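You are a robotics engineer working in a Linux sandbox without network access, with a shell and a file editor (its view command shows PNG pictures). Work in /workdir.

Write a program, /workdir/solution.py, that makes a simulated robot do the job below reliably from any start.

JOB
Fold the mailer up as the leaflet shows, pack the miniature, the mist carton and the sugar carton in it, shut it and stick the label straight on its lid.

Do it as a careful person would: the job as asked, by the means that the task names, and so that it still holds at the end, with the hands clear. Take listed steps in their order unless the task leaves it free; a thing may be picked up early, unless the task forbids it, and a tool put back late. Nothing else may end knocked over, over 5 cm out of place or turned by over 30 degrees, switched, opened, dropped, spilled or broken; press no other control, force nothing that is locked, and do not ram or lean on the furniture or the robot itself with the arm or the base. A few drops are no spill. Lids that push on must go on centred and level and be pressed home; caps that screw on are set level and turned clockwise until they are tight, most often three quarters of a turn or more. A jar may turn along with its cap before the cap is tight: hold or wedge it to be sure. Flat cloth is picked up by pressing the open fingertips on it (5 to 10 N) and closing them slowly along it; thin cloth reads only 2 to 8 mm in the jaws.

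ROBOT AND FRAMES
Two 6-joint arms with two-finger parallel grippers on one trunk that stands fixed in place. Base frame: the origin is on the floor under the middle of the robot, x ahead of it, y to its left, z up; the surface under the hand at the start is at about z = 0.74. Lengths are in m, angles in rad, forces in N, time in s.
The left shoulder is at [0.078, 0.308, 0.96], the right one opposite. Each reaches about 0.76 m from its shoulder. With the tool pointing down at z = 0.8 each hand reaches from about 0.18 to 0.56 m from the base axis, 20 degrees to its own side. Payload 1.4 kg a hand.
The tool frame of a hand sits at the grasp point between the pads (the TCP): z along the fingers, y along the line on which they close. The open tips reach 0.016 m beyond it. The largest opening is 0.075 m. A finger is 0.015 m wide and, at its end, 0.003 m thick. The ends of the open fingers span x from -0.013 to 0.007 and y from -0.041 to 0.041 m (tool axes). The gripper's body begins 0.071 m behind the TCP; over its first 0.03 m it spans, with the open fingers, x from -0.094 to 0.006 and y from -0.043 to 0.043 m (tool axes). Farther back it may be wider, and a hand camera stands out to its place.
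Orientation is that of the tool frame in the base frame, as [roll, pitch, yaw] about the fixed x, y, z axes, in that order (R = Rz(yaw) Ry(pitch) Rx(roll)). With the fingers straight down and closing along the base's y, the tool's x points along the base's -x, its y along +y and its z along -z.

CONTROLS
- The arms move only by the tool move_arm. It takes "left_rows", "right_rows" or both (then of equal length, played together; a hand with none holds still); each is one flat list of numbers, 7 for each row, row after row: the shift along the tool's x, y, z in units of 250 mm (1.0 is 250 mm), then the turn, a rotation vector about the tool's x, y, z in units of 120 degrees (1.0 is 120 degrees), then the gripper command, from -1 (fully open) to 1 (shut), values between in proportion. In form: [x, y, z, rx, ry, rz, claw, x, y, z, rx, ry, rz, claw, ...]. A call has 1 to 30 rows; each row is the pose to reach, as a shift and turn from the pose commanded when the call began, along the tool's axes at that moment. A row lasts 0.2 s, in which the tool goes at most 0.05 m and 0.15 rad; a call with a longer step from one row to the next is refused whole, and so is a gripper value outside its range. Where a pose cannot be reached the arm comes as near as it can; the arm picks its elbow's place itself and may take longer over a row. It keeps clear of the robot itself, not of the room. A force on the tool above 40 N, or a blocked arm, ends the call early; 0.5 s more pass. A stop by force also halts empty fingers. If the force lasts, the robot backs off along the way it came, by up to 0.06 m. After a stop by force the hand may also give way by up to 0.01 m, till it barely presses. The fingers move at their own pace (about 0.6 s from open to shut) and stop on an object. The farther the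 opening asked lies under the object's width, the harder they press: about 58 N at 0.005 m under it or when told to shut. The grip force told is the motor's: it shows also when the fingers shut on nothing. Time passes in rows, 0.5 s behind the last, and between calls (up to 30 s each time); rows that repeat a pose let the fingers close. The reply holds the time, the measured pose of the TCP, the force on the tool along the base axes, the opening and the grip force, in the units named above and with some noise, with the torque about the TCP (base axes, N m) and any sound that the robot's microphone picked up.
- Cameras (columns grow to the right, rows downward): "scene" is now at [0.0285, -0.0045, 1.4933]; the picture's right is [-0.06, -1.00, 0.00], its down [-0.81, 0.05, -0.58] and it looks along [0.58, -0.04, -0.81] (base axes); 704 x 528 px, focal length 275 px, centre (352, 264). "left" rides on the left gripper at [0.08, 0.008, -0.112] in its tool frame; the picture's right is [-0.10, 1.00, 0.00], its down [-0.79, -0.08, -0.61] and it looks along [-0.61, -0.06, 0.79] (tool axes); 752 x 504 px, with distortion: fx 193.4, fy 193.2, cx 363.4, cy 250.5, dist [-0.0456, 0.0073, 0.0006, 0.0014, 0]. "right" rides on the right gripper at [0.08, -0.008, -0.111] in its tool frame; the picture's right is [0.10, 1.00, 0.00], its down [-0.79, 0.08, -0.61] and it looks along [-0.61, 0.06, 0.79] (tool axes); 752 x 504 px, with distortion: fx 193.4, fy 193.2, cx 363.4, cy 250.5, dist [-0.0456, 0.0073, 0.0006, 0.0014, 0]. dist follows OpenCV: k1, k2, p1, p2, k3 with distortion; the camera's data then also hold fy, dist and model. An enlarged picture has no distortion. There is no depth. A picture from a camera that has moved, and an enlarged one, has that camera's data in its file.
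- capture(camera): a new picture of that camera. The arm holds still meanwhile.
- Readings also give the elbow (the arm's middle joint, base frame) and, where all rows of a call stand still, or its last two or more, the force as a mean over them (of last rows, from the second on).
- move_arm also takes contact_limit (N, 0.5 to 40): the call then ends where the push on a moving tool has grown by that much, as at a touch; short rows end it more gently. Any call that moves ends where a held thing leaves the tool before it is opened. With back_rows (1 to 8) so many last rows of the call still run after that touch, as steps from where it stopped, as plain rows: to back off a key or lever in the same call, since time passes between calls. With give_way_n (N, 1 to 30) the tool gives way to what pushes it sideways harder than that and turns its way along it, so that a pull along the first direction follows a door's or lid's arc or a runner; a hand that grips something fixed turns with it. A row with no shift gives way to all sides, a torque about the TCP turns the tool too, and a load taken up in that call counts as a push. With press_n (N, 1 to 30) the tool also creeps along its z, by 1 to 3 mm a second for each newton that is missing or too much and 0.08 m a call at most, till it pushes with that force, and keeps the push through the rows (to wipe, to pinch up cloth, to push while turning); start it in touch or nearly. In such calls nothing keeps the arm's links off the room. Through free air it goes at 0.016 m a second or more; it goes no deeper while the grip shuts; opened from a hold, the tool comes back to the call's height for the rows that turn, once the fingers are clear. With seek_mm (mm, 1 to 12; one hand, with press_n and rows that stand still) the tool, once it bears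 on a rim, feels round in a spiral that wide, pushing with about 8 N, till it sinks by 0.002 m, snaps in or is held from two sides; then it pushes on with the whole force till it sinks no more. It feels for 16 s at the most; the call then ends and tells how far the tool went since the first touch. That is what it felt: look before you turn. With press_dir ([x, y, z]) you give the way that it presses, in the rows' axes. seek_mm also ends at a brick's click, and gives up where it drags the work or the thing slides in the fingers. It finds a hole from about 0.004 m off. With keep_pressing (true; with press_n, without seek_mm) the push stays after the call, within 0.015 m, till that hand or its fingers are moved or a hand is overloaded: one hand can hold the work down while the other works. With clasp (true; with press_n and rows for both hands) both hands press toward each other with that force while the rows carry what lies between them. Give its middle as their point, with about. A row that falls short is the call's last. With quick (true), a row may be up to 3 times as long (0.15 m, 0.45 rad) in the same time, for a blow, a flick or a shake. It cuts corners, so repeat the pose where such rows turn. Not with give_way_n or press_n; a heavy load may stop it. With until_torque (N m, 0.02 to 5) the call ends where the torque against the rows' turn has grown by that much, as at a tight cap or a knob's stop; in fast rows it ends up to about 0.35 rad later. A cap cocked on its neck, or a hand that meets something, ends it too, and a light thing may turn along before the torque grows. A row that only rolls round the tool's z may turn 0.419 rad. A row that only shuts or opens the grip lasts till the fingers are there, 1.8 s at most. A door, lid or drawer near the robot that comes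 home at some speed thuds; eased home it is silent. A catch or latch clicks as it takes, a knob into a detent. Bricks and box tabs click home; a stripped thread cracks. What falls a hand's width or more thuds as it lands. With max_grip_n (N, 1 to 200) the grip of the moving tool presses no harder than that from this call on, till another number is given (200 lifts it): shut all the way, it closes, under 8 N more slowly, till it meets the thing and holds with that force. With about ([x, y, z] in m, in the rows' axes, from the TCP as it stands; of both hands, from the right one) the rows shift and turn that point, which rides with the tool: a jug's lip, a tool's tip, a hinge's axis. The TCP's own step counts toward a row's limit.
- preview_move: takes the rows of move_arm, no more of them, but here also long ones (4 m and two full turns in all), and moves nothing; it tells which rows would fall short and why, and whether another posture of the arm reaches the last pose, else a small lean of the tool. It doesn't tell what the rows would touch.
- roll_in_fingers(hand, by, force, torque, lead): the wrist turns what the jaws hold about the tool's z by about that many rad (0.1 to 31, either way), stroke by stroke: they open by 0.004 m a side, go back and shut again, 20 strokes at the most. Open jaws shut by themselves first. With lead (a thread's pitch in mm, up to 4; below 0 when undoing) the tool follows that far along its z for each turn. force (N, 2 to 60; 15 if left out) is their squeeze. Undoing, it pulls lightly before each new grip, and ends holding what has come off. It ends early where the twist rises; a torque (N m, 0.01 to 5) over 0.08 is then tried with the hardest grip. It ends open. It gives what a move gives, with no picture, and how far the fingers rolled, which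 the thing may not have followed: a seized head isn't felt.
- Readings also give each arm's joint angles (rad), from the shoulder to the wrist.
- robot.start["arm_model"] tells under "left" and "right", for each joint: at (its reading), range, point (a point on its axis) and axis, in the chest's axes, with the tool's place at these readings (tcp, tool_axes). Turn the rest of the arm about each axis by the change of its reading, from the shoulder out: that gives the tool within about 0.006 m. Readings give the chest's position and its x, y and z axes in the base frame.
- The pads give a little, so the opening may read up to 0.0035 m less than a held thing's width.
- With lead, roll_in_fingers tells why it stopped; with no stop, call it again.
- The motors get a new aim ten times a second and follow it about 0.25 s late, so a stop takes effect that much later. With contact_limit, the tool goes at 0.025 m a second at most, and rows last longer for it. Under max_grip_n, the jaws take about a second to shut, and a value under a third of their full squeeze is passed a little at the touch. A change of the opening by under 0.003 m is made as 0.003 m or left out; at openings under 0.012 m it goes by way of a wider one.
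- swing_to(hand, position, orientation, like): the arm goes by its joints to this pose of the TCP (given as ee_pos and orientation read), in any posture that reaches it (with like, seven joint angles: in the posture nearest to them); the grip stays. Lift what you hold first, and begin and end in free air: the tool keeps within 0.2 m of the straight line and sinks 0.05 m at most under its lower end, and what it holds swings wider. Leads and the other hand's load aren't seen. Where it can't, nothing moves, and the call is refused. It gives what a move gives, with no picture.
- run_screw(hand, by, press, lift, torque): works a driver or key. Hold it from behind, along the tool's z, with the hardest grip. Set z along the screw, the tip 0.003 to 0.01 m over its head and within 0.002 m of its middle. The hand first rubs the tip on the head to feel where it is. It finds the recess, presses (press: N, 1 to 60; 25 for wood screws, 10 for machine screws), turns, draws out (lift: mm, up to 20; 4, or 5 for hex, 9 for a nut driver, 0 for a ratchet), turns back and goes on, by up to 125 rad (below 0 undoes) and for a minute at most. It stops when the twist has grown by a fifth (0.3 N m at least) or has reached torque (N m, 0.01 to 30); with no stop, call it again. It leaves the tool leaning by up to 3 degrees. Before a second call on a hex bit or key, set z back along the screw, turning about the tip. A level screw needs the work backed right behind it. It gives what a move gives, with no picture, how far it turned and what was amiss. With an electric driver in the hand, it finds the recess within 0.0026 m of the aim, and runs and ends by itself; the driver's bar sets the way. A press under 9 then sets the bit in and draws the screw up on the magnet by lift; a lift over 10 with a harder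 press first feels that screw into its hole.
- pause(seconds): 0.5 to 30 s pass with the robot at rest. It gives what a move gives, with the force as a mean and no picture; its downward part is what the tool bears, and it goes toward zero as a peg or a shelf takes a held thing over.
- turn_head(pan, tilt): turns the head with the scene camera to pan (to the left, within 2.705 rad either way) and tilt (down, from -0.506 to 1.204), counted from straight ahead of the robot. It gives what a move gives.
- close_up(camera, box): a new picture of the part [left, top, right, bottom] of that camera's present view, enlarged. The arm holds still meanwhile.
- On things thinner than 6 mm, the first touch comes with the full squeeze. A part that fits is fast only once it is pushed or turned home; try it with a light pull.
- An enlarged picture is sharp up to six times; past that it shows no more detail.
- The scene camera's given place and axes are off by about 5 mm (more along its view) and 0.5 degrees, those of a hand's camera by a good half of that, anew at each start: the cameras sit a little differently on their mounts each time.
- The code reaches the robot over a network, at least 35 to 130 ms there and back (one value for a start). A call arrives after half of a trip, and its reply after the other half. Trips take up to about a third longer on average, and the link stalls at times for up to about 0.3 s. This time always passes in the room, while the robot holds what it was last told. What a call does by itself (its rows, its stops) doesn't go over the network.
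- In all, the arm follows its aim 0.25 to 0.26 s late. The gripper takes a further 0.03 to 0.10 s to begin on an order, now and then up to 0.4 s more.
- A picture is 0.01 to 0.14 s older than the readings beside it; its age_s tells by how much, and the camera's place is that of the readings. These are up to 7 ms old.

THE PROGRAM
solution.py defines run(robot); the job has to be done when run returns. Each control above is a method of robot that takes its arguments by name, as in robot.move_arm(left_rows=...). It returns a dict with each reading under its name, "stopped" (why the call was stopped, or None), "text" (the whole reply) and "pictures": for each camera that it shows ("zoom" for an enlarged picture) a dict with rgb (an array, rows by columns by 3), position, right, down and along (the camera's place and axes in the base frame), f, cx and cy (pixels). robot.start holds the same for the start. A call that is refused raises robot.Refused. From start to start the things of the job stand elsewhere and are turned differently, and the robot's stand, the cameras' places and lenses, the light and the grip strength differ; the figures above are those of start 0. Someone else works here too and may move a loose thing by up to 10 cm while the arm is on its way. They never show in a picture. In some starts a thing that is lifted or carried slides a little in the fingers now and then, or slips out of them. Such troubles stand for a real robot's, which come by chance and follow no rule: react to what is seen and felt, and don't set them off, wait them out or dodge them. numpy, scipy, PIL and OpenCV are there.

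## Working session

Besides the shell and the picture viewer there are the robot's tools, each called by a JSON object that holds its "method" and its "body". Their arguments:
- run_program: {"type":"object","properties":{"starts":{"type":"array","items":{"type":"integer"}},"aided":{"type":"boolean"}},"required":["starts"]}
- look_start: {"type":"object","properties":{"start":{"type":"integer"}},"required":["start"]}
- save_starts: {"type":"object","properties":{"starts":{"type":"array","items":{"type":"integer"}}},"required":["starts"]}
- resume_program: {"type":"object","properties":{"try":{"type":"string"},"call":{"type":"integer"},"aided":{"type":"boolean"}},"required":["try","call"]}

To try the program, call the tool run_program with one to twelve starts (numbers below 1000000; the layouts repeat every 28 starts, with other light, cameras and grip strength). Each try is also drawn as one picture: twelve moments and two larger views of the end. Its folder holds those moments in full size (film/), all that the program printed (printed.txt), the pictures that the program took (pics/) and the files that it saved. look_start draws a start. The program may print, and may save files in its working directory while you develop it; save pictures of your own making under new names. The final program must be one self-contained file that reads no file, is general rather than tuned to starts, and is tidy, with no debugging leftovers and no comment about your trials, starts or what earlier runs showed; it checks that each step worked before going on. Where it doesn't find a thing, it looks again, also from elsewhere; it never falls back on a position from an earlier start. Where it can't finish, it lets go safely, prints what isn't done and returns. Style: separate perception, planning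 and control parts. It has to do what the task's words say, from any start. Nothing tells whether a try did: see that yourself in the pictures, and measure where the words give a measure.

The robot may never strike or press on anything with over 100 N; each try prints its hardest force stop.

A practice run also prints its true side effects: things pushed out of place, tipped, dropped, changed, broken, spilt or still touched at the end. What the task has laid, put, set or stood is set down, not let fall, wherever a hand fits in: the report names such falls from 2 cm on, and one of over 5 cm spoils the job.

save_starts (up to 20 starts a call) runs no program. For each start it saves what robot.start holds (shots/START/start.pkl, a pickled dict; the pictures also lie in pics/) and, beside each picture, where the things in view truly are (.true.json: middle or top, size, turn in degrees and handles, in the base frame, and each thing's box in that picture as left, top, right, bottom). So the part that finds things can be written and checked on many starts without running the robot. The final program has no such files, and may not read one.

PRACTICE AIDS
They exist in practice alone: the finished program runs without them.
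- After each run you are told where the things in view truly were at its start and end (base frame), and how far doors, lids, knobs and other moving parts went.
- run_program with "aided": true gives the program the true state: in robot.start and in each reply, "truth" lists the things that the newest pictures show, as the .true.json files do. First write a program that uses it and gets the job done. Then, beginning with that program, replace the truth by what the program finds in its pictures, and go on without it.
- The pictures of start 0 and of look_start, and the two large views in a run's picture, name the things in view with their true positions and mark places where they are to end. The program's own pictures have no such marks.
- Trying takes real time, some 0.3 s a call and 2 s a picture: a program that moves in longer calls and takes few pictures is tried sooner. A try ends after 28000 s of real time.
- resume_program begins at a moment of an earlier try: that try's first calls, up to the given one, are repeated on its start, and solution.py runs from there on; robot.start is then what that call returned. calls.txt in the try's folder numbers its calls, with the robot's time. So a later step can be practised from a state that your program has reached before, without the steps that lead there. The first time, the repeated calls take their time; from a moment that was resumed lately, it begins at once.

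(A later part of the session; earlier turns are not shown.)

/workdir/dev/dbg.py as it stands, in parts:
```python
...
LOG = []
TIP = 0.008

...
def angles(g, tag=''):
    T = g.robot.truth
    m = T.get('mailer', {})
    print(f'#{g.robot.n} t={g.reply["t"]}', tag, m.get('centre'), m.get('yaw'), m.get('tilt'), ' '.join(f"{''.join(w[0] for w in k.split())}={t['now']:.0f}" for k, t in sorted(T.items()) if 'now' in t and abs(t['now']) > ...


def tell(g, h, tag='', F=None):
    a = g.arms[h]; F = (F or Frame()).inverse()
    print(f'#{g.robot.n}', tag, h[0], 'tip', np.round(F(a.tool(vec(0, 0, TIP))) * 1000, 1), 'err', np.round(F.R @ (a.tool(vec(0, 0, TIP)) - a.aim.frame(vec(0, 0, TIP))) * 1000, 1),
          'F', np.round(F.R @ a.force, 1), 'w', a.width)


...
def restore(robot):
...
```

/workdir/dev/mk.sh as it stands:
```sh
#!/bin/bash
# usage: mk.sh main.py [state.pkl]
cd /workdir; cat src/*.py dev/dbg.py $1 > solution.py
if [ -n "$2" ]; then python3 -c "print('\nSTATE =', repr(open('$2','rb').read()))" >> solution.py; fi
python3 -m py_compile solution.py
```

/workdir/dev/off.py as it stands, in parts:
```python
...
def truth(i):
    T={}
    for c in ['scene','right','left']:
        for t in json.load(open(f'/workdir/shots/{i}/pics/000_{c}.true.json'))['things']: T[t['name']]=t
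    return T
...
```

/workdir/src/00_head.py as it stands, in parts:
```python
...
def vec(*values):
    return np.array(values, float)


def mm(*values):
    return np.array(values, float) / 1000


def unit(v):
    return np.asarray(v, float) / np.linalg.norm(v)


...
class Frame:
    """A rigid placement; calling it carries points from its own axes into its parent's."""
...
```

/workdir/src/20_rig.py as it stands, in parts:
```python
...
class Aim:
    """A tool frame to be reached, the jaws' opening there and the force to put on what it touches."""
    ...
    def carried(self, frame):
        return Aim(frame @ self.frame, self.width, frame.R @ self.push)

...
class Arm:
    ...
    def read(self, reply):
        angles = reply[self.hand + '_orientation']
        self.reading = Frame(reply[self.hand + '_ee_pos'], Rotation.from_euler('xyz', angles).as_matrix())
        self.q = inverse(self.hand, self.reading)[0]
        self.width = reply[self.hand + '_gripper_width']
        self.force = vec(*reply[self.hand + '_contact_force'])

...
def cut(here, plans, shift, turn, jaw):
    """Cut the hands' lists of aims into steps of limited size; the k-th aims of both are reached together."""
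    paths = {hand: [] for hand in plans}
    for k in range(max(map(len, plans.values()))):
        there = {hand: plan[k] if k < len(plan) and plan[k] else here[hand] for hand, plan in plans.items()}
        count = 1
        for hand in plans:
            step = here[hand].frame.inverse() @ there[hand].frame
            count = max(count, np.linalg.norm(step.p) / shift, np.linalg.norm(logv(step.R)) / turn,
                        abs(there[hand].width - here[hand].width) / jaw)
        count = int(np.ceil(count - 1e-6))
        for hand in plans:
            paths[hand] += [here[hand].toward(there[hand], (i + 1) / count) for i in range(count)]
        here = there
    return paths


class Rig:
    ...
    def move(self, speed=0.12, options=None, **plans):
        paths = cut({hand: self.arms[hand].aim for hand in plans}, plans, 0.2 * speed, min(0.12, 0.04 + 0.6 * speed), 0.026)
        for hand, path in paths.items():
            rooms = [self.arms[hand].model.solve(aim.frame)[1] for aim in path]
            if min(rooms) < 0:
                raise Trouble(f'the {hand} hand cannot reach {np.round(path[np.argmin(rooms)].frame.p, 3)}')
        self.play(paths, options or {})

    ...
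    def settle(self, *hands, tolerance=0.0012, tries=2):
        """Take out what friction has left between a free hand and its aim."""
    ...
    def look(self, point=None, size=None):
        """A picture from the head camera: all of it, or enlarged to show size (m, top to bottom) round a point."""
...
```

```bash
cd /workdir; d=$(ls -d runs/* | tail -1); echo $d; head -56 $d/printed.txt | cut -c1-250; tail -1 $d/calls.txt
```

```text
runs/006_start5
[ 0.4262 -0.0505  0.74  ] -95.63629956906945 379 [-0.0011 -0.0009 -0.0014]
left 342 352 [5.7 6.6 1.8] [-0.1  2.9 -3.3]
left 243 253 [ 4.1 -1.9  1.1] [ 0.3  0.4 -0.2]
left 315 325 [-0.6 -0.6  2.1] [-0.  -0.2 -0.1]
left 366 372 [-0.2 -0.2 -2.7] [ 0.4 -0.3  0.4]
left 355 372 [-0.1 -0.4 -0.2] [ 0.3 -0.1  0. ]
left 259 267 [-0.5  2.2 -0.6] [ 0.  -0.1  0.2]
skip left (20, -30, 130)
skip left (-20, 110, 120)
skip left (-50, 90, 110)
left [0.45, 0.22, 0.3, 0.33, 0.23, 0.22] [ 11.3  -4.    0.    1.7 -20.7  10.   22.6   5.1  38.5 -39.5 -67.8   2.2  -1.2   0.5  -1.8  -0.2   1.1]
right 346 356 [ 4.8 -7.5  0.2] [0.1 0.7 0.9]
right 254 255 [ 1.4 -1.8 -1.1] [-0.7  0.3  0. ]
right 303 311 [0.5 0.9 1.8] [ 0.4 -0.1  0.2]
right 350 354 [ 1.5 -0.2 -1.4] [-0.2  0.   0. ]
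right 349 356 [ 0.3 -0.9  0.1] [-0.3 -0.   0. ]
right 250 251 [-1.8 -3.4 -0.8] [ 0.1 -0.1  0.3]
right 234 237 [-1.6 -0.2 -1.1] [-0.  -0.2  0.1]
right 198 206 [-0.8  0.8 -1.5] [ 0.1 -0.6 -0.1]
right 241 246 [-0.2 -0.1 -0.4] [-0.  -0.2  0. ]
right [0.64, 0.29, 0.38, 0.32, 0.25, 0.33, 0.61, 0.54, 0.23] [  7.9  -6.1  -3.7  -2.5 -25.4   2.3  18.    4.7  22.5 -10.5 -12.7  -2.6   0.7  -0.8  -4.3  -3.7  -0.3]
kept 36
#37 above l tip [397.  -15.5 772.3] err [-3.  -0.5 -0.7] F [ 0.2 -0.4  0.5] w 0.0
#39 settled l tip [401.1 -15.6 772.1] err [ 1.1 -0.6 -0.9] F [-0.4 -0.3 -0.2] w 0.0
#40 0.012 l tip [398.  -15.  753.1] err [-2.  -0.  -1.9] F [ 0.5 -0.4  1.2] w 0.0
     [ 1. 18.  0.  2. -7. -5.] [0.03, 0.01, -0.01]
#41 0.006 l tip [398.5 -15.  751.6] err [-1.5 -0.   2.6] F [ 2.3 -0.1  5.5] w 0.0
     [  3.  24.   7. -11.  -7.  -4.] [0.05, 0.02, 0.04]
#42 0.0 l tip [398.4 -14.8 750.6] err [-1.6  0.2  7.6] F [0.3 0.6 6.4] w 0.0
     [  4.  34.   9. -23.  -7.  -3.] [0.04, 0.0, 0.02]
#43 -0.005 l tip [398.3 -15.  750.4] err [-1.7  0.  12.4] F [0.  0.2 6.4] w 0.0
     [  4.  43.  12. -35.  -7.  -3.] [-0.01, 0.0, 0.02]
#44 -0.01 l tip [398.3 -15.  750.1] err [-1.7  0.  17.1] F [0.5 2.  8.6] w 0.0
     [  4.  52.  14. -46.  -7.  -2.] [0.07, 0.01, 0.06]
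#45 -0.02 l tip [398.  -15.6 749.5] err [-2.  -0.6 26.5] F [ 0.5  2.4 14. ] w 0.0
     [  3.  69.  20. -69.  -6.  -1.] [0.06, 0.05, 0.02]
#46 -0.03 l tip [397.9 -15.3 748.8] err [-2.1 -0.3 35.8] F [-1.9  3.7 14.1] w 0.0
     [  6.  86.  25. -95.   2.   1.] [0.06, 0.04, 0.04]
#48 above l tip [355.2 135.6 767.2] err [-4.8  0.6 -2.8] F [-1.   0.6  1.6] w 0.0
#50 settled l tip [361.4 135.7 770.8] err [1.4 0.7 0.8] F [-0.5  0.3 -0.3] w 0.0
#51 0.012 l tip [360.4 134.9 752. ] err [ 0.4 -0.1  0. ] F [-1.5 -0.2  0.5] w 0.0
     [ -3.  15. -12.  -8.  -4.  -4.] [0.0, 0.04, 0.04]
#52 0.006 l tip [361.2 134.7 746.6] err [ 1.2 -0.3  0.6] F [-0.5  0.7  2.3] w 0.0
     [ -3.  17. -10.  -9.  -5.  -5.] [-0.01, 0.01, -0.02]
#53 0.0 l tip [361.1 134.7 746. ] err [ 1.1 -0.3  6. ] F [-1.2  2.2  4.7] w 0.0
     [  3.  27.  -8. -27.   9.  -3.] [-0.01, 0.02, -0.02]
#54 -0.005 l tip [361.  134.2 745.6] err [ 1.  -0.8 10.6] F [-1.8  4.7  6.9] w 0.0
     [  8.  36. -10. -36.  26.  -3.] [0.03, -0.03, 0.03]
#55 -0.01 l tip [360.9 134.3 745.4] err [ 0.9 -0.7 15.4] F [-2.3  6.5  8.5] w 0.0
     [ 14.  44.  -8. -53.  41.  -2.] [0.03, -0.01, 0.0]
#56 -0.02 l tip [360.8 134.4 744.3] err [ 0.8 -0.6 24.3] F [-2.9  9.4 13. ] w 0.0
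     [ 26.  59.  -9. -78.  69.  -5.] [-0.02, -0.08, 0.01]
#57 -0.03 l tip [360.8 134.2 743.3] err [ 0.8 -0.8 33.3] F [-3.9 13.1 17.8] w 0.0
     [  40.   69.   -6. -105.  107.   -7.] [-0.06, -0.01, 0.05]
#60 above r tip [397.  -73.3 771.2] err [-3.   1.7 -1.8] F [-0.6  0.1  0.8] w 0.0
#62 settled r tip [401.5 -74.6 772.3] err [ 1.5  0.4 -0.7] F [-0.4 -0.6  0. ] w 0.0
79 115.0 s move_arm
```

```bash
cd /workdir; sed -i 's/^TIP = 0.008//' dev/dbg.py; sed -i 's/^WRIST_TO_TCP = .*/&\nTIP = 0.016/' src/00_head.py
cat >> dev/dbg.py <<'EOF'


def tipaim(P, z, xh, w=0., push=(0, 0, 0), finger=0):
    """Fingertip at P (mm), fingers along z, tool x near xh."""
    z = unit(z); x = unit(np.asarray(xh, float) - z * (z @ xh)); R = np.array([x, np.cross(z, x), z]).T
    return Aim(Frame(np.asarray(P, float) / 1000 - R @ vec(0, finger * (w / 2 + 0.0015), TIP), R), w, push)
def sd(d): return np.sin(np.radians(d))
def cd(d): return np.cos(np.radians(d))
def snap(g, B, tag='', at=(0, 40, 20), size=0.42):
    v = g.look(B(mm(*at)), size); angles(g, tag); return v
EOF
cat > dev/e4.py <<'EOF'

def run(robot):
    g, st = restore(robot); B = st['blank']
    def go(speed=0.1, **k): g.move(speed=speed, **{h: [a.carried(B) for a in v] for h, v in k.items()})
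    D = (0, 0, -1)
    go(right=[tipaim((30, 0, 150), D, (0, -1, 0)), tipaim((30, 0, 10), D, (0, -1, 0)), tipaim((30, 0, 3), D, (0, -1, 0), push=(0, 0, -10))])
    tell(g, 'right', 'hold', B)
    for tilt, F in ((45, 3), (45, 6), (20, 4), (60, 4)):
        z = (sd(tilt), 0, -cd(tilt)); X = (0, -1, 0)
        go(left=[tipaim((-243, -25, 100), z, X), tipaim((-243, -25, 8), z, X)]); g.settle('left')
        go(0.03, left=[tipaim((-243, -25, 1), z, X, push=(0, 0, -2))]); tell(g, 'left', 'down', B)
        go(0.02, left=[tipaim((-231, -25, 1), z, X, push=(0, 0, -2)), tipaim((-231, -25, 1), z, X, push=(F, 0, -2))]); tell(g, 'left', 'in', B)
        snap(g, B, f'tilt {tilt} in', (-180, 0, 0), 0.2)
        go(0.02, left=[tipaim((-231, -25, 1), z, X, push=(F, 0, 0)), tipaim((-230, -25, 15), z, X, push=(F, 0, 0))]); tell(g, 'left', 'up', B)
        snap(g, B, f'tilt {tilt} up', (-180, 0, 0), 0.2)
        go(left=[tipaim((-250, -25, 15), z, X), tipaim((-250, -25, 60), z, X)])
        snap(g, B, f'tilt {tilt} off', (-180, 0, 0), 0.2)
EOF
dev/mk.sh dev/e4.py runs/006_start5/state36.pkl; cat > dev/show.sh <<'EOF'
#!/bin/bash
cd /workdir; d=$(ls -d runs/* | tail -1); echo $d $(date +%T); cat $d/printed.txt | cut -c1-${1:-200}; ls $d/pics | grep png | sed 's/.png//' | tr '\n' ' '
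EOF
chmod +x dev/show.sh
```

```text
(no output)
```

{"method": "resume_program", "body": {"try": "006_start5", "call": 36, "aided": true}}

```text
start 5: the program crashed; ended at 64 s after 3 calls; force stops 1, the hardest at 41 N; side effects: none; picture: runs/007_start5/film.png
truly, at the start (base frame, m): mailer middle [0.425, -0.045, 0.741], turned -96.0 degrees; miniature middle [0.374, 0.265, 0.75], turned -5.0 degrees; mailer inside top [0.429, -0.046, 0.743], turned -96.0 degrees; mist carton middle [0.59, 0.196, 0.748], turned -11.0 degrees; sugar carton middle [0.428, 0.373, 0.748], turned 153.0 degrees; label middle [0.407, -0.37, 0.815], turned -101.0 degrees; label feeder middle [0.456, -0.38, 0.777], turned -101.0 degrees; mailer right inner wall middle [0.405, -0.244, 0.741], turned to -0.0 degrees (shut 90.0, open 0.0); mailer right wall top middle [0.409, -0.208, 0.741], turned to -0.0 degrees (shut 90.0, open 0.0); mailer right front ear middle [0.336, -0.147, 0.741], turned to -0.0 degrees (shut 90.0, open 0.0); mailer right outer wall middle [0.412, -0.172, 0.741], turned to -0.0 degrees (shut 90.0, open 0.0); mailer right back ear middle [0.492, -0.163, 0.741], turned to 0.0 degrees (shut 90.0, open 0.0)
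truly, at the end (base frame, m): mailer middle [0.425, -0.045, 0.741], turned -96.0 degrees; miniature middle [0.374, 0.265, 0.75], turned -5.0 degrees; mailer inside top [0.429, -0.046, 0.743], turned -96.0 degrees; mist carton middle [0.59, 0.196, 0.748], turned -11.0 degrees; sugar carton middle [0.428, 0.373, 0.748], turned 153.0 degrees; label middle [0.407, -0.37, 0.815], turned -101.0 degrees; mailer front wall middle [0.346, -0.037, 0.742], turned to 0.0 degrees (shut 90.0, open 0.0); mailer back wall middle [0.505, -0.053, 0.741], turned to -0.0 degrees (shut 90.0, open 0.0); mailer right outer wall middle [0.412, -0.172, 0.742], turned to 0.0 degrees (shut 90.0, open 0.0); mailer right front ear middle [0.336, -0.147, 0.742], turned to 0.0 degrees (shut 90.0, open 0.0); mailer right back ear middle [0.492, -0.163, 0.742], turned to 0.0 degrees (shut 90.0, open 0.0); mailer right wall top middle [0.409, -0.208, 0.742], turned to -0.0 degrees (shut 90.0, open 0.0); mailer left outer wall middle [0.437, 0.081, 0.742], turned to 0.0 degrees (shut 90.0, open 0.0); mailer left front ear middle [0.358, 0.072, 0.742], turned to 0.0 degrees (shut 90.0, open 0.0); mailer left back ear middle [0.514, 0.057, 0.742], turned to 0.0 degrees (shut 90.0, open 0.0); mailer right inner wall middle [0.405, -0.244, 0.742], turned to -0.0 degrees (shut 90.0, open 0.0)
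truly, parts that move: mailer right inner wall turns from 90 (shut) to 0 (open) degrees: -0 at the start, -0 to -0 on the way, -0 at the end; mailer right wall top turns from 90 (shut) to 0 (open) degrees: -0 at the start, -0 to -0 on the way, -0 at the end; mailer right front ear turns from 90 (shut) to 0 (open) degrees: -0 at the start, -0 to -0 on the way, 0 at the end; mailer right outer wall turns from 90 (shut) to 0 (open) degrees: -0 at the start, -0 to -0 on the way, 0 at the end; mailer right back ear turns from 90 (shut) to 0 (open) degrees: 0 at the start, 0 to 0 on the way, 0 at the end; mailer left outer wall turns from 90 (shut) to 0 (open) degrees: -0 at the start, -0 to -0 on the way, 0 at the end; mailer left front ear turns from 90 (shut) to 0 (open) degrees: -0 at the start, -0 to -0 on the way, 0 at the end; mailer left wall top turns from 90 (shut) to 0 (open) degrees: -0 at the start, -0 to -0 on the way, -0 at the end
Traceback (most recent call last):
  File "solution.py", line 591, in run
    go(right=[tipaim((30, 0, 150), D, (0, -1, 0)), tipaim((30, 0, 10), D, (0, -1, 0)), tipaim((30, 0, 3), D, (0, -1, 0), push=(0, 0, -10))])
    ~~^^^^^^^^^^^^^^^^^^^^^^^^^^^^^^^^^^^^^^^^^^^^^^^^^^^^^^^^^^^^^^^^^^^^^^^^^^^^^^^^^^^^^^^^^^^^^^^^^^^^^^^^^^^^^^^^^^^^^^^^^^^^^^^^^^^^^^
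  File "solution.py", line 589, in go
    def go(speed=0.1, **k): g.move(speed=speed, **{h: [a.carried(B) for a in v] for h, v in k.items()})
                            ~~~~~~^^^^^^^^^^^^^^^^^^^^^^^^^^^^^^^^^^^^^^^^^^^^^^^^^^^^^^^^^^^^^^^^^^^^^
  File "solution.py", line 434, in move
    self.play(paths, options or {})
    ~~~~~~~~~^^^^^^^^^^^^^^^^^^^^^^
  File "solution.py", line 445, in play
    raise Trouble(f"a move was stopped ({self.reply['stopped']})")
<run_path>.Trouble: a move was stopped (stopped in row 3 (right hand): the force on the tool passed its limit at 41 N (the readings are from after the stop); the commanded pose is now the measured one)
```

```bash
cd /workdir; dev/show.sh
```

```text
runs/007_start5 10:22:07
Traceback (most recent call last):
  File "solution.py", line 591, in run
    go(right=[tipaim((30, 0, 150), D, (0, -1, 0)), tipaim((30, 0, 10), D, (0, -1, 0)), tipaim((30, 0, 3), D, (0, -1, 0), push=(0, 0, -10))])
    ~~^^^^^^^^^^^^^^^^^^^^^^^^^^^^^^^^^^^^^^^^^^^^^^^^^^^^^^^^^^^^^^^^^^^^^^^^^^^^^^^^^^^^^^^^^^^^^^^^^^^^^^^^^^^^^^^^^^^^^^^^^^^^^^^^^^^^^^
  File "solution.py", line 589, in go
    def go(speed=0.1, **k): g.move(speed=speed, **{h: [a.carried(B) for a in v] for h, v in k.items()})
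                            ~~~~~~^^^^^^^^^^^^^^^^^^^^^^^^^^^^^^^^^^^^^^^^^^^^^^^^^^^^^^^^^^^^^^^^^^^^^
  File "solution.py", line 434, in move
    self.play(paths, options or {})
    ~~~~~~~~~^^^^^^^^^^^^^^^^^^^^^^
  File "solution.py", line 445, in play
    raise Trouble(f"a move was stopped ({self.reply['stopped']})")
<run_path>.Trouble: a move was stopped (stopped in row 3 (right hand): the force on the tool passed its limit at 41 N (the readings are from after the stop); the commanded pose is now the measured one
047_scene 
```

```bash
cd /workdir; python3 - <<'EOF'
s=open('src/20_rig.py').read()
s=s.replace("""                        abs(there[hand].width - here[hand].width) / jaw)""","""                        abs(there[hand].width - here[hand].width) / jaw,
                        np.linalg.norm(there[hand].push - here[hand].push) / 2.5)""")
open('src/20_rig.py','w').write(s)
s=open('dev/e4.py').read()
s=s.replace("tipaim((30, 0, 10), D, (0, -1, 0)), tipaim((30, 0, 3), D, (0, -1, 0), push=(0, 0, -10))])","tipaim((30, 0, 15), D, (0, -1, 0))]); go(0.03, right=[tipaim((30, 0, 3), D, (0, -1, 0)), tipaim((30, 0, 3), D, (0, -1, 0), push=(0, 0, -10))])")
s=s.replace("tipaim((-243, -25, 8), z, X)","tipaim((-243, -25, 12), z, X)")
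open('dev/e4.py','w').write(s)
EOF
dev/mk.sh dev/e4.py runs/006_start5/state36.pkl
```

```text
(no output)
```

{"method": "resume_program", "body": {"try": "006_start5", "call": 36, "aided": true}}

```text
start 5: the program ran to its end; ended at 111 s after 44 calls; force stops 0; side effects: gs box is still touched; picture: runs/008_start5/film.png
truly, at the start (base frame, m): mailer middle [0.425, -0.045, 0.741], turned -96.0 degrees; miniature middle [0.374, 0.265, 0.75], turned -5.0 degrees; mailer inside top [0.429, -0.046, 0.743], turned -96.0 degrees; mist carton middle [0.59, 0.196, 0.748], turned -11.0 degrees; sugar carton middle [0.428, 0.373, 0.748], turned 153.0 degrees; label middle [0.407, -0.37, 0.815], turned -101.0 degrees; label feeder middle [0.456, -0.38, 0.777], turned -101.0 degrees; mailer right inner wall middle [0.405, -0.244, 0.741], turned to -0.0 degrees (shut 90.0, open 0.0); mailer right wall top middle [0.409, -0.208, 0.741], turned to -0.0 degrees (shut 90.0, open 0.0); mailer right front ear middle [0.336, -0.147, 0.741], turned to -0.0 degrees (shut 90.0, open 0.0); mailer right outer wall middle [0.412, -0.172, 0.741], turned to -0.0 degrees (shut 90.0, open 0.0); mailer right back ear middle [0.492, -0.163, 0.741], turned to 0.0 degrees (shut 90.0, open 0.0)
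truly, at the end (base frame, m): mailer middle [0.424, -0.05, 0.741], turned -95.0 degrees; miniature middle [0.373, 0.265, 0.75], turned -6.0 degrees; mailer inside top [0.428, -0.05, 0.743], turned -95.0 degrees; mist carton middle [0.59, 0.196, 0.748], turned -11.0 degrees; sugar carton middle [0.428, 0.373, 0.748], turned 153.0 degrees; label middle [0.407, -0.37, 0.815], turned -101.0 degrees; mailer front wall middle [0.345, -0.043, 0.742], turned to 0.0 degrees (shut 90.0, open 0.0); mailer back wall middle [0.504, -0.056, 0.742], turned to 0.0 degrees (shut 90.0, open 0.0); mailer left inner wall middle [0.441, 0.149, 0.743], turned to 1.1 degrees (shut 90.0, open 0.0); mailer right outer wall middle [0.414, -0.176, 0.742], turned to 0.0 degrees (shut 90.0, open 0.0); mailer right front ear middle [0.337, -0.153, 0.742], turned to 0.0 degrees (shut 90.0, open 0.0); mailer right back ear middle [0.493, -0.166, 0.742], turned to 0.0 degrees (shut 90.0, open 0.0); mailer left wall top middle [0.438, 0.114, 0.742], turned to 1.0 degrees (shut 90.0, open 0.0); mailer right wall top middle [0.411, -0.213, 0.742], turned to -0.0 degrees (shut 90.0, open 0.0); mailer left outer wall middle [0.435, 0.077, 0.742], turned to 0.1 degrees (shut 90.0, open 0.0); mailer left front ear middle [0.355, 0.066, 0.742], turned to 0.0 degrees (shut 90.0, open 0.0)
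truly, parts that move: mailer right inner wall turns from 90 (shut) to 0 (open) degrees: -0 at the start, -0 to -0 on the way, -0 at the end; mailer right wall top turns from 90 (shut) to 0 (open) degrees: -0 at the start, -0 to -0 on the way, -0 at the end; mailer right front ear turns from 90 (shut) to 0 (open) degrees: -0 at the start, -0 to -0 on the way, 0 at the end; mailer right outer wall turns from 90 (shut) to 0 (open) degrees: -0 at the start, -0 to -0 on the way, 0 at the end; mailer right back ear turns from 90 (shut) to 0 (open) degrees: 0 at the start, 0 to 0 on the way, 0 at the end; mailer front wall turns from 90 (shut) to 0 (open) degrees: 0 at the start, 0 to 0 on the way, 0 at the end; mailer back wall turns from 90 (shut) to 0 (open) degrees: -0 at the start, -0 to -0 on the way, 0 at the end; mailer left outer wall turns from 90 (shut) to 0 (open) degrees: -0 at the start, -0 to 3.5 on the way, 0.1 at the end
#40 hold r tip [29.9 -3.6 -0.3] err [-0.1 -3.6 -3.3] F [ 0.9 -0.3 13.2] w 0.0
#44 down l tip [-243.4  -21.2    0.7] err [-0.4  3.8 -0.3] F [ 1.2 -2.5  3. ] w 0.0
#45 in l tip [-231.9  -23.     1.7] err [-0.9  2.   0.7] F [-3.8  0.   1.4] w 0.0
#46 t=75.0 tilt 45 in [0.425, -0.045, 0.741] -96.0 0 
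#47 up l tip [-219.7  -31.7   18. ] err [10.3 -6.7  3. ] F [-0.5  1.1 -0.7] w 0.0
#48 t=76.7 tilt 45 up [0.425, -0.045, 0.741] -96.0 0 
#50 t=78.5 tilt 45 off [0.425, -0.045, 0.741] -96.0 0 
#54 down l tip [-244.3  -20.3    1.3] err [-1.3  4.7  0.3] F [-1.4 -0.9  3.4] w 0.0
#55 in l tip [-229.5  -23.4    3.2] err [1.5 1.6 2.2] F [-4.4  0.5  0.2] w 0.0
#56 t=85.4 tilt 45 in [0.425, -0.046, 0.741] -95.0 0 
#57 up l tip [-209.6  -33.4   23.2] err [20.4 -8.4  8.2] F [-1.4  1.1 -0.6] w 0.0
#58 t=87.1 tilt 45 up [0.424, -0.048, 0.741] -95.0 0 
#60 t=89.0 tilt 45 off [0.424, -0.048, 0.741] -95.0 0 
#64 down l tip [-242.   -28.3    0. ] err [ 1.  -3.3 -1. ] F [-2.5  0.6  9.5] w 0.0
#65 in l tip [-226.9  -27.8    0.4] err [ 4.1 -2.8 -0.6] F [-5.9  1.2  5.8] w 0.0
#66 t=96.1 tilt 20 in [0.424, -0.05, 0.741] -95.0 0 
#67 up l tip [-225.9  -27.2   17.1] err [ 4.1 -2.2  2.1] F [-4.1  0.4 -1.3] w 0.0
#68 t=98.2 tilt 20 up [0.424, -0.05, 0.741] -95.0 0 liw=3 low=4 lwt=3
#70 t=99.9 tilt 20 off [0.424, -0.05, 0.741] -95.0 0 liw=1 lwt=1
#74 down l tip [-245.6  -21.7    1.8] err [-2.6  3.3  0.8] F [-1.4 -1.2  5.1] w 0.0
#75 in l tip [-227.2  -25.7    2.5] err [ 3.8 -0.7  1.5] F [-3.1  0.8  0.6] w 0.0
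#76 t=107.4 tilt 60 in [0.424, -0.05, 0.741] -95.0 0 liw=1 lwt=1
#77 up l tip [-226.   -28.5   15.5] err [ 4.  -3.5  0.5] F [-2.5  1.3 -0.7] w 0.0
#78 t=109.1 tilt 60 up [0.424, -0.05, 0.741] -95.0 0 liw=2 low=3 lwt=2
#80 t=110.9 tilt 60 off [0.424, -0.05, 0.741] -95.0 0 liw=1 lwt=1
```

```bash
cd /workdir; dev/show.sh
```

```text
runs/008_start5 10:24:55
#40 hold r tip [29.9 -3.6 -0.3] err [-0.1 -3.6 -3.3] F [ 0.9 -0.3 13.2] w 0.0
#44 down l tip [-243.4  -21.2    0.7] err [-0.4  3.8 -0.3] F [ 1.2 -2.5  3. ] w 0.0
#45 in l tip [-231.9  -23.     1.7] err [-0.9  2.   0.7] F [-3.8  0.   1.4] w 0.0
#46 t=75.0 tilt 45 in [0.425, -0.045, 0.741] -96.0 0 
#47 up l tip [-219.7  -31.7   18. ] err [10.3 -6.7  3. ] F [-0.5  1.1 -0.7] w 0.0
#48 t=76.7 tilt 45 up [0.425, -0.045, 0.741] -96.0 0 
#50 t=78.5 tilt 45 off [0.425, -0.045, 0.741] -96.0 0 
#54 down l tip [-244.3  -20.3    1.3] err [-1.3  4.7  0.3] F [-1.4 -0.9  3.4] w 0.0
#55 in l tip [-229.5  -23.4    3.2] err [1.5 1.6 2.2] F [-4.4  0.5  0.2] w 0.0
#56 t=85.4 tilt 45 in [0.425, -0.046, 0.741] -95.0 0 
#57 up l tip [-209.6  -33.4   23.2] err [20.4 -8.4  8.2] F [-1.4  1.1 -0.6] w 0.0
#58 t=87.1 tilt 45 up [0.424, -0.048, 0.741] -95.0 0 
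#60 t=89.0 tilt 45 off [0.424, -0.048, 0.741] -95.0 0 
#64 down l tip [-242.   -28.3    0. ] err [ 1.  -3.3 -1. ] F [-2.5  0.6  9.5] w 0.0
#65 in l tip [-226.9  -27.8    0.4] err [ 4.1 -2.8 -0.6] F [-5.9  1.2  5.8] w 0.0
#66 t=96.1 tilt 20 in [0.424, -0.05, 0.741] -95.0 0 
#67 up l tip [-225.9  -27.2   17.1] err [ 4.1 -2.2  2.1] F [-4.1  0.4 -1.3] w 0.0
#68 t=98.2 tilt 20 up [0.424, -0.05, 0.741] -95.0 0 liw=3 low=4 lwt=3
#70 t=99.9 tilt 20 off [0.424, -0.05, 0.741] -95.0 0 liw=1 lwt=1
#74 down l tip [-245.6  -21.7    1.8] err [-2.6  3.3  0.8] F [-1.4 -1.2  5.1] w 0.0
#75 in l tip [-227.2  -25.7    2.5] err [ 3.8 -0.7  1.5] F [-3.1  0.8  0.6] w 0.0
#76 t=107.4 tilt 60 in [0.424, -0.05, 0.741] -95.0 0 liw=1 lwt=1
#77 up l tip [-226.   -28.5   15.5] err [ 4.  -3.5  0.5] F [-2.5  1.3 -0.7] w 0.0
#78 t=109.1 tilt 60 up [0.424, -0.05, 0.741] -95.0 0 liw=2 low=3 lwt=2
#80 t=110.9 tilt 60 off [0.424, -0.05, 0.741] -95.0 0 liw=1 lwt=1
047_scene 058_zoom 061_zoom 063_zoom 070_zoom 072_zoom 075_zoom 082_zoom 084_zoom 087_zoom 094_zoom 096_zoom 098_zoom 
```

```bash
cd /workdir; cat > dev/e5.py <<'EOF'

def run(robot):
    g, st = restore(robot); B = st['blank']
    def go(speed=0.1, **k): g.move(speed=speed, **{h: [a.carried(B) for a in v] for h, v in k.items()})
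    D = (0, 0, -1); zr=(-sd(20),0,-cd(20))
    go(right=[tipaim((10, -80, 150), zr, (0, -1, 0)), tipaim((10, -80, 15), zr, (0, -1, 0))]); go(0.03, right=[tipaim((10, -80, 3), zr, (0, -1, 0)), tipaim((10, -80, 3), zr, (0, -1, 0), push=(-2, 0, -12))])
    tell(g, 'right', 'hold', B)
    tilt=20; F=3; y=-72
    z = (sd(tilt), 0, -cd(tilt)); X = (0, -1, 0)
    def arc(a,r,off=0): return (-90-r*cd(a)-off*sd(a), y, 1.5+r*sd(a)-off*cd(a))
    go(left=[tipaim((-145, y, 100), z, X), tipaim((-145, y, 12), z, X)]); g.settle('left')
    go(0.03, left=[tipaim((-145, y, 0), z, X, push=(0, 0, -2))]); tell(g, 'left', 'down', B)
    go(0.02, left=[tipaim((-134, y, 0), z, X, push=(0, 0, -2)), tipaim((-134, y, 0), z, X, push=(F, 0, -1))]); tell(g, 'left', 'in', B)
    for a in (10,20,30,40):
        go(0.02, left=[tipaim(arc(a,44), z, X, push=(F*cd(a), 0, -F*sd(a)*.5))]); tell(g, 'left', a, B)
        snap(g, B, f'{a}', (-110, -60, 0), 0.16)
    go(0.03, left=[tipaim(arc(25,30), z, X)]); tell(g, 'left', 'under', B)
    snap(g, B, f'under', (-110, -60, 0), 0.16)
    for th in (45,70,90,120,150,175):
        go(0.04, left=[tipaim(arc(a,30,5), z, X) for a in np.arange(max(20,th-50),th+1,5)]); tell(g, 'left', th, B)
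        snap(g, B, f'at {th}', (-110, -60, 0), 0.16)
        go(0.06, left=[tipaim(arc(a,30,5), z, X) for a in np.arange(th,14,-15)])
        snap(g, B, f'off {th}', (-110, -60, 0), 0.16)
        g.robot.pause(seconds=5)
        snap(g, B, f'off {th} later', (-110, -60, 0), 0.16)
EOF
dev/mk.sh dev/e5.py runs/006_start5/state36.pkl
```

```text
(no output)
```

{"method": "resume_program", "body": {"try": "006_start5", "call": 36, "aided": true}}

```text
start 5: the program ran to its end; ended at 149 s after 55 calls; force stops 0; side effects: gs box front is still touched; picture: runs/009_start5/film.png
truly, at the start (base frame, m): mailer middle [0.425, -0.045, 0.741], turned -96.0 degrees; miniature middle [0.374, 0.265, 0.75], turned -5.0 degrees; mailer inside top [0.429, -0.046, 0.743], turned -96.0 degrees; mist carton middle [0.59, 0.196, 0.748], turned -11.0 degrees; sugar carton middle [0.428, 0.373, 0.748], turned 153.0 degrees; label middle [0.407, -0.37, 0.815], turned -101.0 degrees; label feeder middle [0.456, -0.38, 0.777], turned -101.0 degrees; mailer right inner wall middle [0.405, -0.244, 0.741], turned to -0.0 degrees (shut 90.0, open 0.0); mailer right wall top middle [0.409, -0.208, 0.741], turned to -0.0 degrees (shut 90.0, open 0.0); mailer right front ear middle [0.336, -0.147, 0.741], turned to -0.0 degrees (shut 90.0, open 0.0); mailer right outer wall middle [0.412, -0.172, 0.741], turned to -0.0 degrees (shut 90.0, open 0.0); mailer right back ear middle [0.492, -0.163, 0.741], turned to 0.0 degrees (shut 90.0, open 0.0)
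truly, at the end (base frame, m): mailer middle [0.425, -0.045, 0.742], turned -96.0 degrees; miniature middle [0.374, 0.265, 0.75], turned -5.0 degrees; mailer inside top [0.429, -0.046, 0.743], turned -96.0 degrees; mist carton middle [0.59, 0.196, 0.748], turned -11.0 degrees; sugar carton middle [0.428, 0.373, 0.748], turned 153.0 degrees; label middle [0.407, -0.37, 0.815], turned -101.0 degrees; mailer front wall middle [0.345, -0.037, 0.741], turned to -0.0 degrees (shut 90.0, open 0.0); mailer left front ear middle [0.358, 0.072, 0.741], turned to 0.0 degrees (shut 90.0, open 0.0); mailer left outer wall middle [0.437, 0.081, 0.742], turned to -0.0 degrees (shut 90.0, open 0.0); mailer left wall top middle [0.441, 0.118, 0.742], turned to -0.0 degrees (shut 90.0, open 0.0); mailer right front ear middle [0.336, -0.147, 0.742], turned to 0.0 degrees (shut 90.0, open 0.0); mailer left inner wall middle [0.444, 0.154, 0.742], turned to -0.0 degrees (shut 90.0, open 0.0); mailer right outer wall middle [0.412, -0.172, 0.742], turned to 0.0 degrees (shut 90.0, open 0.0); mailer left back ear middle [0.514, 0.057, 0.742], turned to -0.0 degrees (shut 90.0, open 0.0); mailer back wall middle [0.505, -0.053, 0.742], turned to -0.0 degrees (shut 90.0, open 0.0); mailer right wall top middle [0.409, -0.208, 0.742], turned to -0.0 degrees (shut 90.0, open 0.0)
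truly, parts that move: mailer right inner wall turns from 90 (shut) to 0 (open) degrees: -0 at the start, -0 to -0 on the way, 0 at the end; mailer right wall top turns from 90 (shut) to 0 (open) degrees: -0 at the start, -0 to -0 on the way, -0 at the end; mailer right front ear turns from 90 (shut) to 0 (open) degrees: -0 at the start, -0 to -0 on the way, 0 at the end; mailer right outer wall turns from 90 (shut) to 0 (open) degrees: -0 at the start, -0 to -0 on the way, 0 at the end; mailer right back ear turns from 90 (shut) to 0 (open) degrees: 0 at the start, 0 to 0 on the way, -0 at the end; mailer front wall turns from 90 (shut) to 0 (open) degrees: 0 at the start, 0 to 0 on the way, -0 at the end; mailer left front ear turns from 90 (shut) to 0 (open) degrees: -0 at the start, -0 to 0.3 on the way, 0 at the end; mailer back wall turns from 90 (shut) to 0 (open) degrees: -0 at the start, -0 to -0 on the way, -0 at the end
#40 hold r tip [ 12.9 -85.   -1.1] err [ 2.9 -5.  -4.1] F [ 3.2 -0.7 13.9] w 0.0
#44 down l tip [-144.2  -70.9   -0.1] err [ 0.8  1.1 -0.1] F [-0.6 -0.5  6.7] w 0.0
#45 in l tip [-132.5  -70.1    1.2] err [1.5 1.9 1.2] F [-3.3 -1.7  1.1] w 0.0
#46 10 l tip [-122.9  -69.1   14.4] err [10.4  2.9  5.3] F [-0.2 -0.2 -0.3] w 0.0
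#47 t=76.8 10 [0.425, -0.045, 0.742] -96.0 0 
#48 20 l tip [-120.9  -68.2   19.3] err [10.4  3.8  2.8] F [-0.6  0.6 -0.4] w 0.0
#49 t=78.0 20 [0.425, -0.045, 0.742] -96.0 0 
#50 30 l tip [-118.1  -69.1   26.4] err [10.   2.9  2.9] F [-0.3 -0.5 -1.2] w 0.0
#51 t=79.1 30 [0.425, -0.045, 0.742] -96.0 0 
#52 40 l tip [-114.9  -70.1   31.2] err [8.8 1.9 1.4] F [ 0.5  0.9 -0.2] w 0.0
#53 t=80.2 40 [0.425, -0.045, 0.742] -96.0 0 
#54 under l tip [-116.8  -70.7   13. ] err [ 0.4  1.3 -1.2] F [-1.2 -1.2  1.2] w 0.0
#55 t=81.6 under [0.425, -0.045, 0.742] -96.0 0 
#56 45 l tip [-115.1  -70.8   19.7] err [-0.3  1.2  0.6] F [-0.4 -0.4 -0.1] w 0.0
#57 t=83.5 at 45 [0.425, -0.045, 0.742] -96.0 0 
#59 t=84.9 off 45 [0.425, -0.045, 0.742] -96.0 0 
#61 t=84.9 off 45 later [0.425, -0.045, 0.742] -96.0 0 
#62 70 l tip [-104.7  -71.7   28.9] err [0.3 0.3 0.9] F [ 0.1 -0.1 -0.6] w 0.0
#63 t=93.5 at 70 [0.425, -0.045, 0.742] -96.0 0 
#65 t=95.1 off 70 [0.425, -0.045, 0.742] -96.0 0 
#67 t=95.1 off 70 later [0.425, -0.045, 0.742] -96.0 0 
#68 90 l tip [-95.4 -72.3  32.1] err [-0.4 -0.3  0.6] F [-1.3 -1.2 -0.3] w 0.0
#69 t=103.9 at 90 [0.425, -0.045, 0.742] -96.0 0 
#71 t=105.8 off 90 [0.425, -0.045, 0.742] -96.0 0 
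#73 t=105.8 off 90 later [0.425, -0.045, 0.742] -96.0 0 
#74 120 l tip [-78.7 -69.4  29.1] err [ 0.6  2.6 -0.9] F [-1.2 -2.3  0.2] w 0.0
#75 t=115.1 at 120 [0.425, -0.045, 0.742] -96.0 0 
#77 t=117.5 off 120 [0.425, -0.045, 0.742] -96.0 0 
#79 t=117.5 off 120 later [0.425, -0.045, 0.742] -96.0 0 
#80 150 l tip [-66.7 -70.2  20.2] err [-0.1  1.8 -0.6] F [-0.7 -1.3  1.3] w 0.0
#81 t=127.1 at 150 [0.425, -0.045, 0.742] -96.0 0 
#83 t=129.9 off 150 [0.425, -0.045, 0.742] -96.0 0 
#85 t=129.9 off 150 later [0.425, -0.045, 0.742] -96.0 0 
#86 175 l tip [-59.1 -69.1   9.8] err [1.5 2.9 0.7] F [-0.1 -0.7  0.1] w 0.0
#87 t=139.7 at 175 [0.425, -0.045, 0.742] -96.0 0 
#89 t=142.7 off 175 [0.425, -0.045, 0.742] -96.0 0 
#91 t=142.7 off 175 later [0.425, -0.045, 0.742] -96.0 0
```

```bash
cd /workdir; dev/show.sh | head -24
```

```text
runs/009_start5 10:29:49
#40 hold r tip [ 12.9 -85.   -1.1] err [ 2.9 -5.  -4.1] F [ 3.2 -0.7 13.9] w 0.0
#44 down l tip [-144.2  -70.9   -0.1] err [ 0.8  1.1 -0.1] F [-0.6 -0.5  6.7] w 0.0
#45 in l tip [-132.5  -70.1    1.2] err [1.5 1.9 1.2] F [-3.3 -1.7  1.1] w 0.0
#46 10 l tip [-122.9  -69.1   14.4] err [10.4  2.9  5.3] F [-0.2 -0.2 -0.3] w 0.0
#47 t=76.8 10 [0.425, -0.045, 0.742] -96.0 0 
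#48 20 l tip [-120.9  -68.2   19.3] err [10.4  3.8  2.8] F [-0.6  0.6 -0.4] w 0.0
#49 t=78.0 20 [0.425, -0.045, 0.742] -96.0 0 
#50 30 l tip [-118.1  -69.1   26.4] err [10.   2.9  2.9] F [-0.3 -0.5 -1.2] w 0.0
#51 t=79.1 30 [0.425, -0.045, 0.742] -96.0 0 
#52 40 l tip [-114.9  -70.1   31.2] err [8.8 1.9 1.4] F [ 0.5  0.9 -0.2] w 0.0
#53 t=80.2 40 [0.425, -0.045, 0.742] -96.0 0 
#54 under l tip [-116.8  -70.7   13. ] err [ 0.4  1.3 -1.2] F [-1.2 -1.2  1.2] w 0.0
#55 t=81.6 under [0.425, -0.045, 0.742] -96.0 0 
#56 45 l tip [-115.1  -70.8   19.7] err [-0.3  1.2  0.6] F [-0.4 -0.4 -0.1] w 0.0
#57 t=83.5 at 45 [0.425, -0.045, 0.742] -96.0 0 
#59 t=84.9 off 45 [0.425, -0.045, 0.742] -96.0 0 
#61 t=84.9 off 45 later [0.425, -0.045, 0.742] -96.0 0 
#62 70 l tip [-104.7  -71.7   28.9] err [0.3 0.3 0.9] F [ 0.1 -0.1 -0.6] w 0.0
#63 t=93.5 at 70 [0.425, -0.045, 0.742] -96.0 0 
#65 t=95.1 off 70 [0.425, -0.045, 0.742] -96.0 0 
#67 t=95.1 off 70 later [0.425, -0.045, 0.742] -96.0 0 
#68 90 l tip [-95.4 -72.3  32.1] err [-0.4 -0.3  0.6] F [-1.3 -1.2 -0.3] w 0.0
#69 t=103.9 at 90 [0.425, -0.045, 0.742] -96.0 0 
```

```bash
cd /workdir; cat > dev/e5.py <<'EOF'

def run(robot):
    g, st = restore(robot); B = st['blank']
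    def go(speed=0.1, **k): g.move(speed=speed, **{h: [a.carried(B) for a in v] for h, v in k.items()})
    D = (0, 0, -1); zr=(-sd(20),0,-cd(20))
    go(right=[tipaim((30, -80, 150), zr, (0, -1, 0)), tipaim((30, -80, 15), zr, (0, -1, 0))]); go(0.03, right=[tipaim((30, -80, 3), zr, (0, -1, 0)), tipaim((30, -80, 3), zr, (0, -1, 0), push=(-2, 0, -12))])
    tilt=35; F=3; y=-72
    z = (sd(tilt), 0, -cd(tilt)); X = (0, -1, 0)
    def T(P,push=(0,0,0),w=0.06): return tipaim(P,z,X,w,push,finger=1)
    print(T((0,0,0)).frame.R[:,1])
    def arc(a,r,off=0): return (-90-r*cd(a)-off*sd(a), y, 1.5+r*sd(a)-off*cd(a))
    go(left=[T((-145, y, 100)), T((-145, y, 12))]); g.settle('left')
    go(0.03, left=[T((-145, y, 0), (0, 0, -2))]); tell(g, 'left', 'down', B)
    go(0.02, left=[T((-133, y, 0), (0, 0, -3)), T((-133, y, 0), (F, 0, -2))]); tell(g, 'left', 'in', B)
    for a in (10,20,30,40):
        go(0.02, left=[T(arc(a,43), (F*cd(a), 0, -F*sd(a)))]); tell(g, 'left', a, B)
        snap(g, B, f'{a}', (-110, -60, 0), 0.16)
    go(0.03, left=[T(arc(25,30))]); tell(g, 'left', 'under', B)
    snap(g, B, f'under', (-110, -60, 0), 0.16)
    if g.robot.truth['left front ear']['now']<5: return
    def T(P,push=(0,0,0),w=0.0): return tipaim(P,z,X,w,push,finger=1)
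    go(0.03, left=[tipaim(arc(10,60),z,X,0.06,finger=1)]); snap(g, B, f'free', (-110, -60, 0), 0.16)
    go(0.03, left=[T((-160,y,3)),T((-150,y,1)),T((-120,y,1))]); snap(g, B, f'under again', (-110, -60, 0), 0.16)
    for th in (45,70,90,120,150,175):
        go(0.04, left=[T(arc(a,30,5)) for a in np.arange(max(20,th-50),th+1,5)])
        snap(g, B, f'at {th}', (-110, -60, 0), 0.16)
        go(0.06, left=[T(arc(a,30,5)) for a in np.arange(th,14,-15)])
        snap(g, B, f'off {th}', (-110, -60, 0), 0.16)
        if th==90:
          g.robot.pause(seconds=10)
          snap(g, B, f'off {th} later', (-110, -60, 0), 0.16)
EOF
dev/mk.sh dev/e5.py runs/006_start5/state36.pkl
```

```text
(no output)
```

{"method": "resume_program", "body": {"try": "006_start5", "call": 36, "aided": true}}

```text
start 5: the program ran to its end; ended at 82 s after 19 calls; force stops 0; side effects: gs box front is still touched; picture: runs/010_start5/film.png
truly, at the start (base frame, m): mailer middle [0.425, -0.045, 0.741], turned -96.0 degrees; miniature middle [0.374, 0.265, 0.75], turned -5.0 degrees; mailer inside top [0.429, -0.046, 0.743], turned -96.0 degrees; mist carton middle [0.59, 0.196, 0.748], turned -11.0 degrees; sugar carton middle [0.428, 0.373, 0.748], turned 153.0 degrees; label middle [0.407, -0.37, 0.815], turned -101.0 degrees; label feeder middle [0.456, -0.38, 0.777], turned -101.0 degrees; mailer right inner wall middle [0.405, -0.244, 0.741], turned to -0.0 degrees (shut 90.0, open 0.0); mailer right wall top middle [0.409, -0.208, 0.741], turned to -0.0 degrees (shut 90.0, open 0.0); mailer right front ear middle [0.336, -0.147, 0.741], turned to -0.0 degrees (shut 90.0, open 0.0); mailer right outer wall middle [0.412, -0.172, 0.741], turned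 to -0.0 degrees (shut 90.0, open 0.0); mailer right back ear middle [0.492, -0.163, 0.741], turned to 0.0 degrees (shut 90.0, open 0.0)
truly, at the end (base frame, m): mailer middle [0.425, -0.045, 0.742], turned -96.0 degrees; miniature middle [0.374, 0.265, 0.75], turned -5.0 degrees; mailer inside top [0.429, -0.046, 0.743], turned -96.0 degrees; mist carton middle [0.59, 0.196, 0.748], turned -11.0 degrees; sugar carton middle [0.428, 0.373, 0.748], turned 153.0 degrees; label middle [0.407, -0.37, 0.815], turned -101.0 degrees; mailer front wall middle [0.345, -0.037, 0.741], turned to -0.0 degrees (shut 90.0, open 0.0); mailer left front ear middle [0.358, 0.072, 0.741], turned to 0.0 degrees (shut 90.0, open 0.0); mailer right front ear middle [0.336, -0.147, 0.741], turned to 0.0 degrees (shut 90.0, open 0.0); mailer left outer wall middle [0.437, 0.081, 0.742], turned to -0.0 degrees (shut 90.0, open 0.0); mailer left wall top middle [0.441, 0.118, 0.742], turned to -0.0 degrees (shut 90.0, open 0.0); mailer right outer wall middle [0.412, -0.172, 0.742], turned to 0.0 degrees (shut 90.0, open 0.0); mailer left inner wall middle [0.444, 0.154, 0.742], turned to -0.0 degrees (shut 90.0, open 0.0); mailer right wall top middle [0.409, -0.208, 0.742], turned to -0.0 degrees (shut 90.0, open 0.0); mailer left back ear middle [0.514, 0.057, 0.742], turned to -0.0 degrees (shut 90.0, open 0.0); mailer back wall middle [0.505, -0.053, 0.742], turned to -0.0 degrees (shut 90.0, open 0.0)
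truly, parts that move: mailer right inner wall turns from 90 (shut) to 0 (open) degrees: -0 at the start, -0 to -0 on the way, -0 at the end; mailer right wall top turns from 90 (shut) to 0 (open) degrees: -0 at the start, -0 to -0 on the way, -0 at the end; mailer right front ear turns from 90 (shut) to 0 (open) degrees: -0 at the start, -0 to -0 on the way, 0 at the end; mailer right outer wall turns from 90 (shut) to 0 (open) degrees: -0 at the start, -0 to -0 on the way, 0 at the end; mailer right back ear turns from 90 (shut) to 0 (open) degrees: 0 at the start, 0 to 0 on the way, -0 at the end; mailer front wall turns from 90 (shut) to 0 (open) degrees: 0 at the start, 0 to 0 on the way, -0 at the end; mailer left front ear turns from 90 (shut) to 0 (open) degrees: -0 at the start, -0 to -0 on the way, 0 at the end; mailer back wall turns from 90 (shut) to 0 (open) degrees: -0 at the start, -0 to -0 on the way, -0 at the end
[-0.8192 -0.     -0.5736]
#44 down l tip [-120.   -68.8   17.4] err [-0.8  3.2 -0.7] F [-1.6  0.3  8.1] w 0.0589
#45 in l tip [-116.9  -68.5   17.8] err [-9.7  3.5 -0.3] F [-6.  -1.1  6.2] w 0.0592
#46 10 l tip [-100.4  -70.6   30.3] err [6.2 1.4 3.2] F [-0.3 -0.2 -0.4] w 0.0589
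#47 t=76.8 10 [0.425, -0.045, 0.742] -96.0 0 
#48 20 l tip [-98.1 -68.7  36.1] err [6.5 3.3 1.8] F [-0.4  1.2 -0.4] w 0.0589
#49 t=78.0 20 [0.425, -0.045, 0.742] -96.0 0 
#50 30 l tip [-97.1 -71.1  40.1] err [ 4.3  0.9 -1. ] F [-0.4 -0.4 -1.2] w 0.0589
#51 t=79.1 30 [0.425, -0.045, 0.742] -96.0 0 
#52 40 l tip [-93.1 -72.   45.8] err [ 4.  -0.  -1.4] F [ 0.4  0.8 -0.7] w 0.0589
#53 t=80.2 40 [0.425, -0.045, 0.742] -96.0 0 
#54 under l tip [-90.8 -69.6  32.7] err [0.5 2.4 0.4] F [-0.6  0.3  1.2] w 0.0589
#55 t=81.6 under [0.425, -0.045, 0.742] -96.0 0
```

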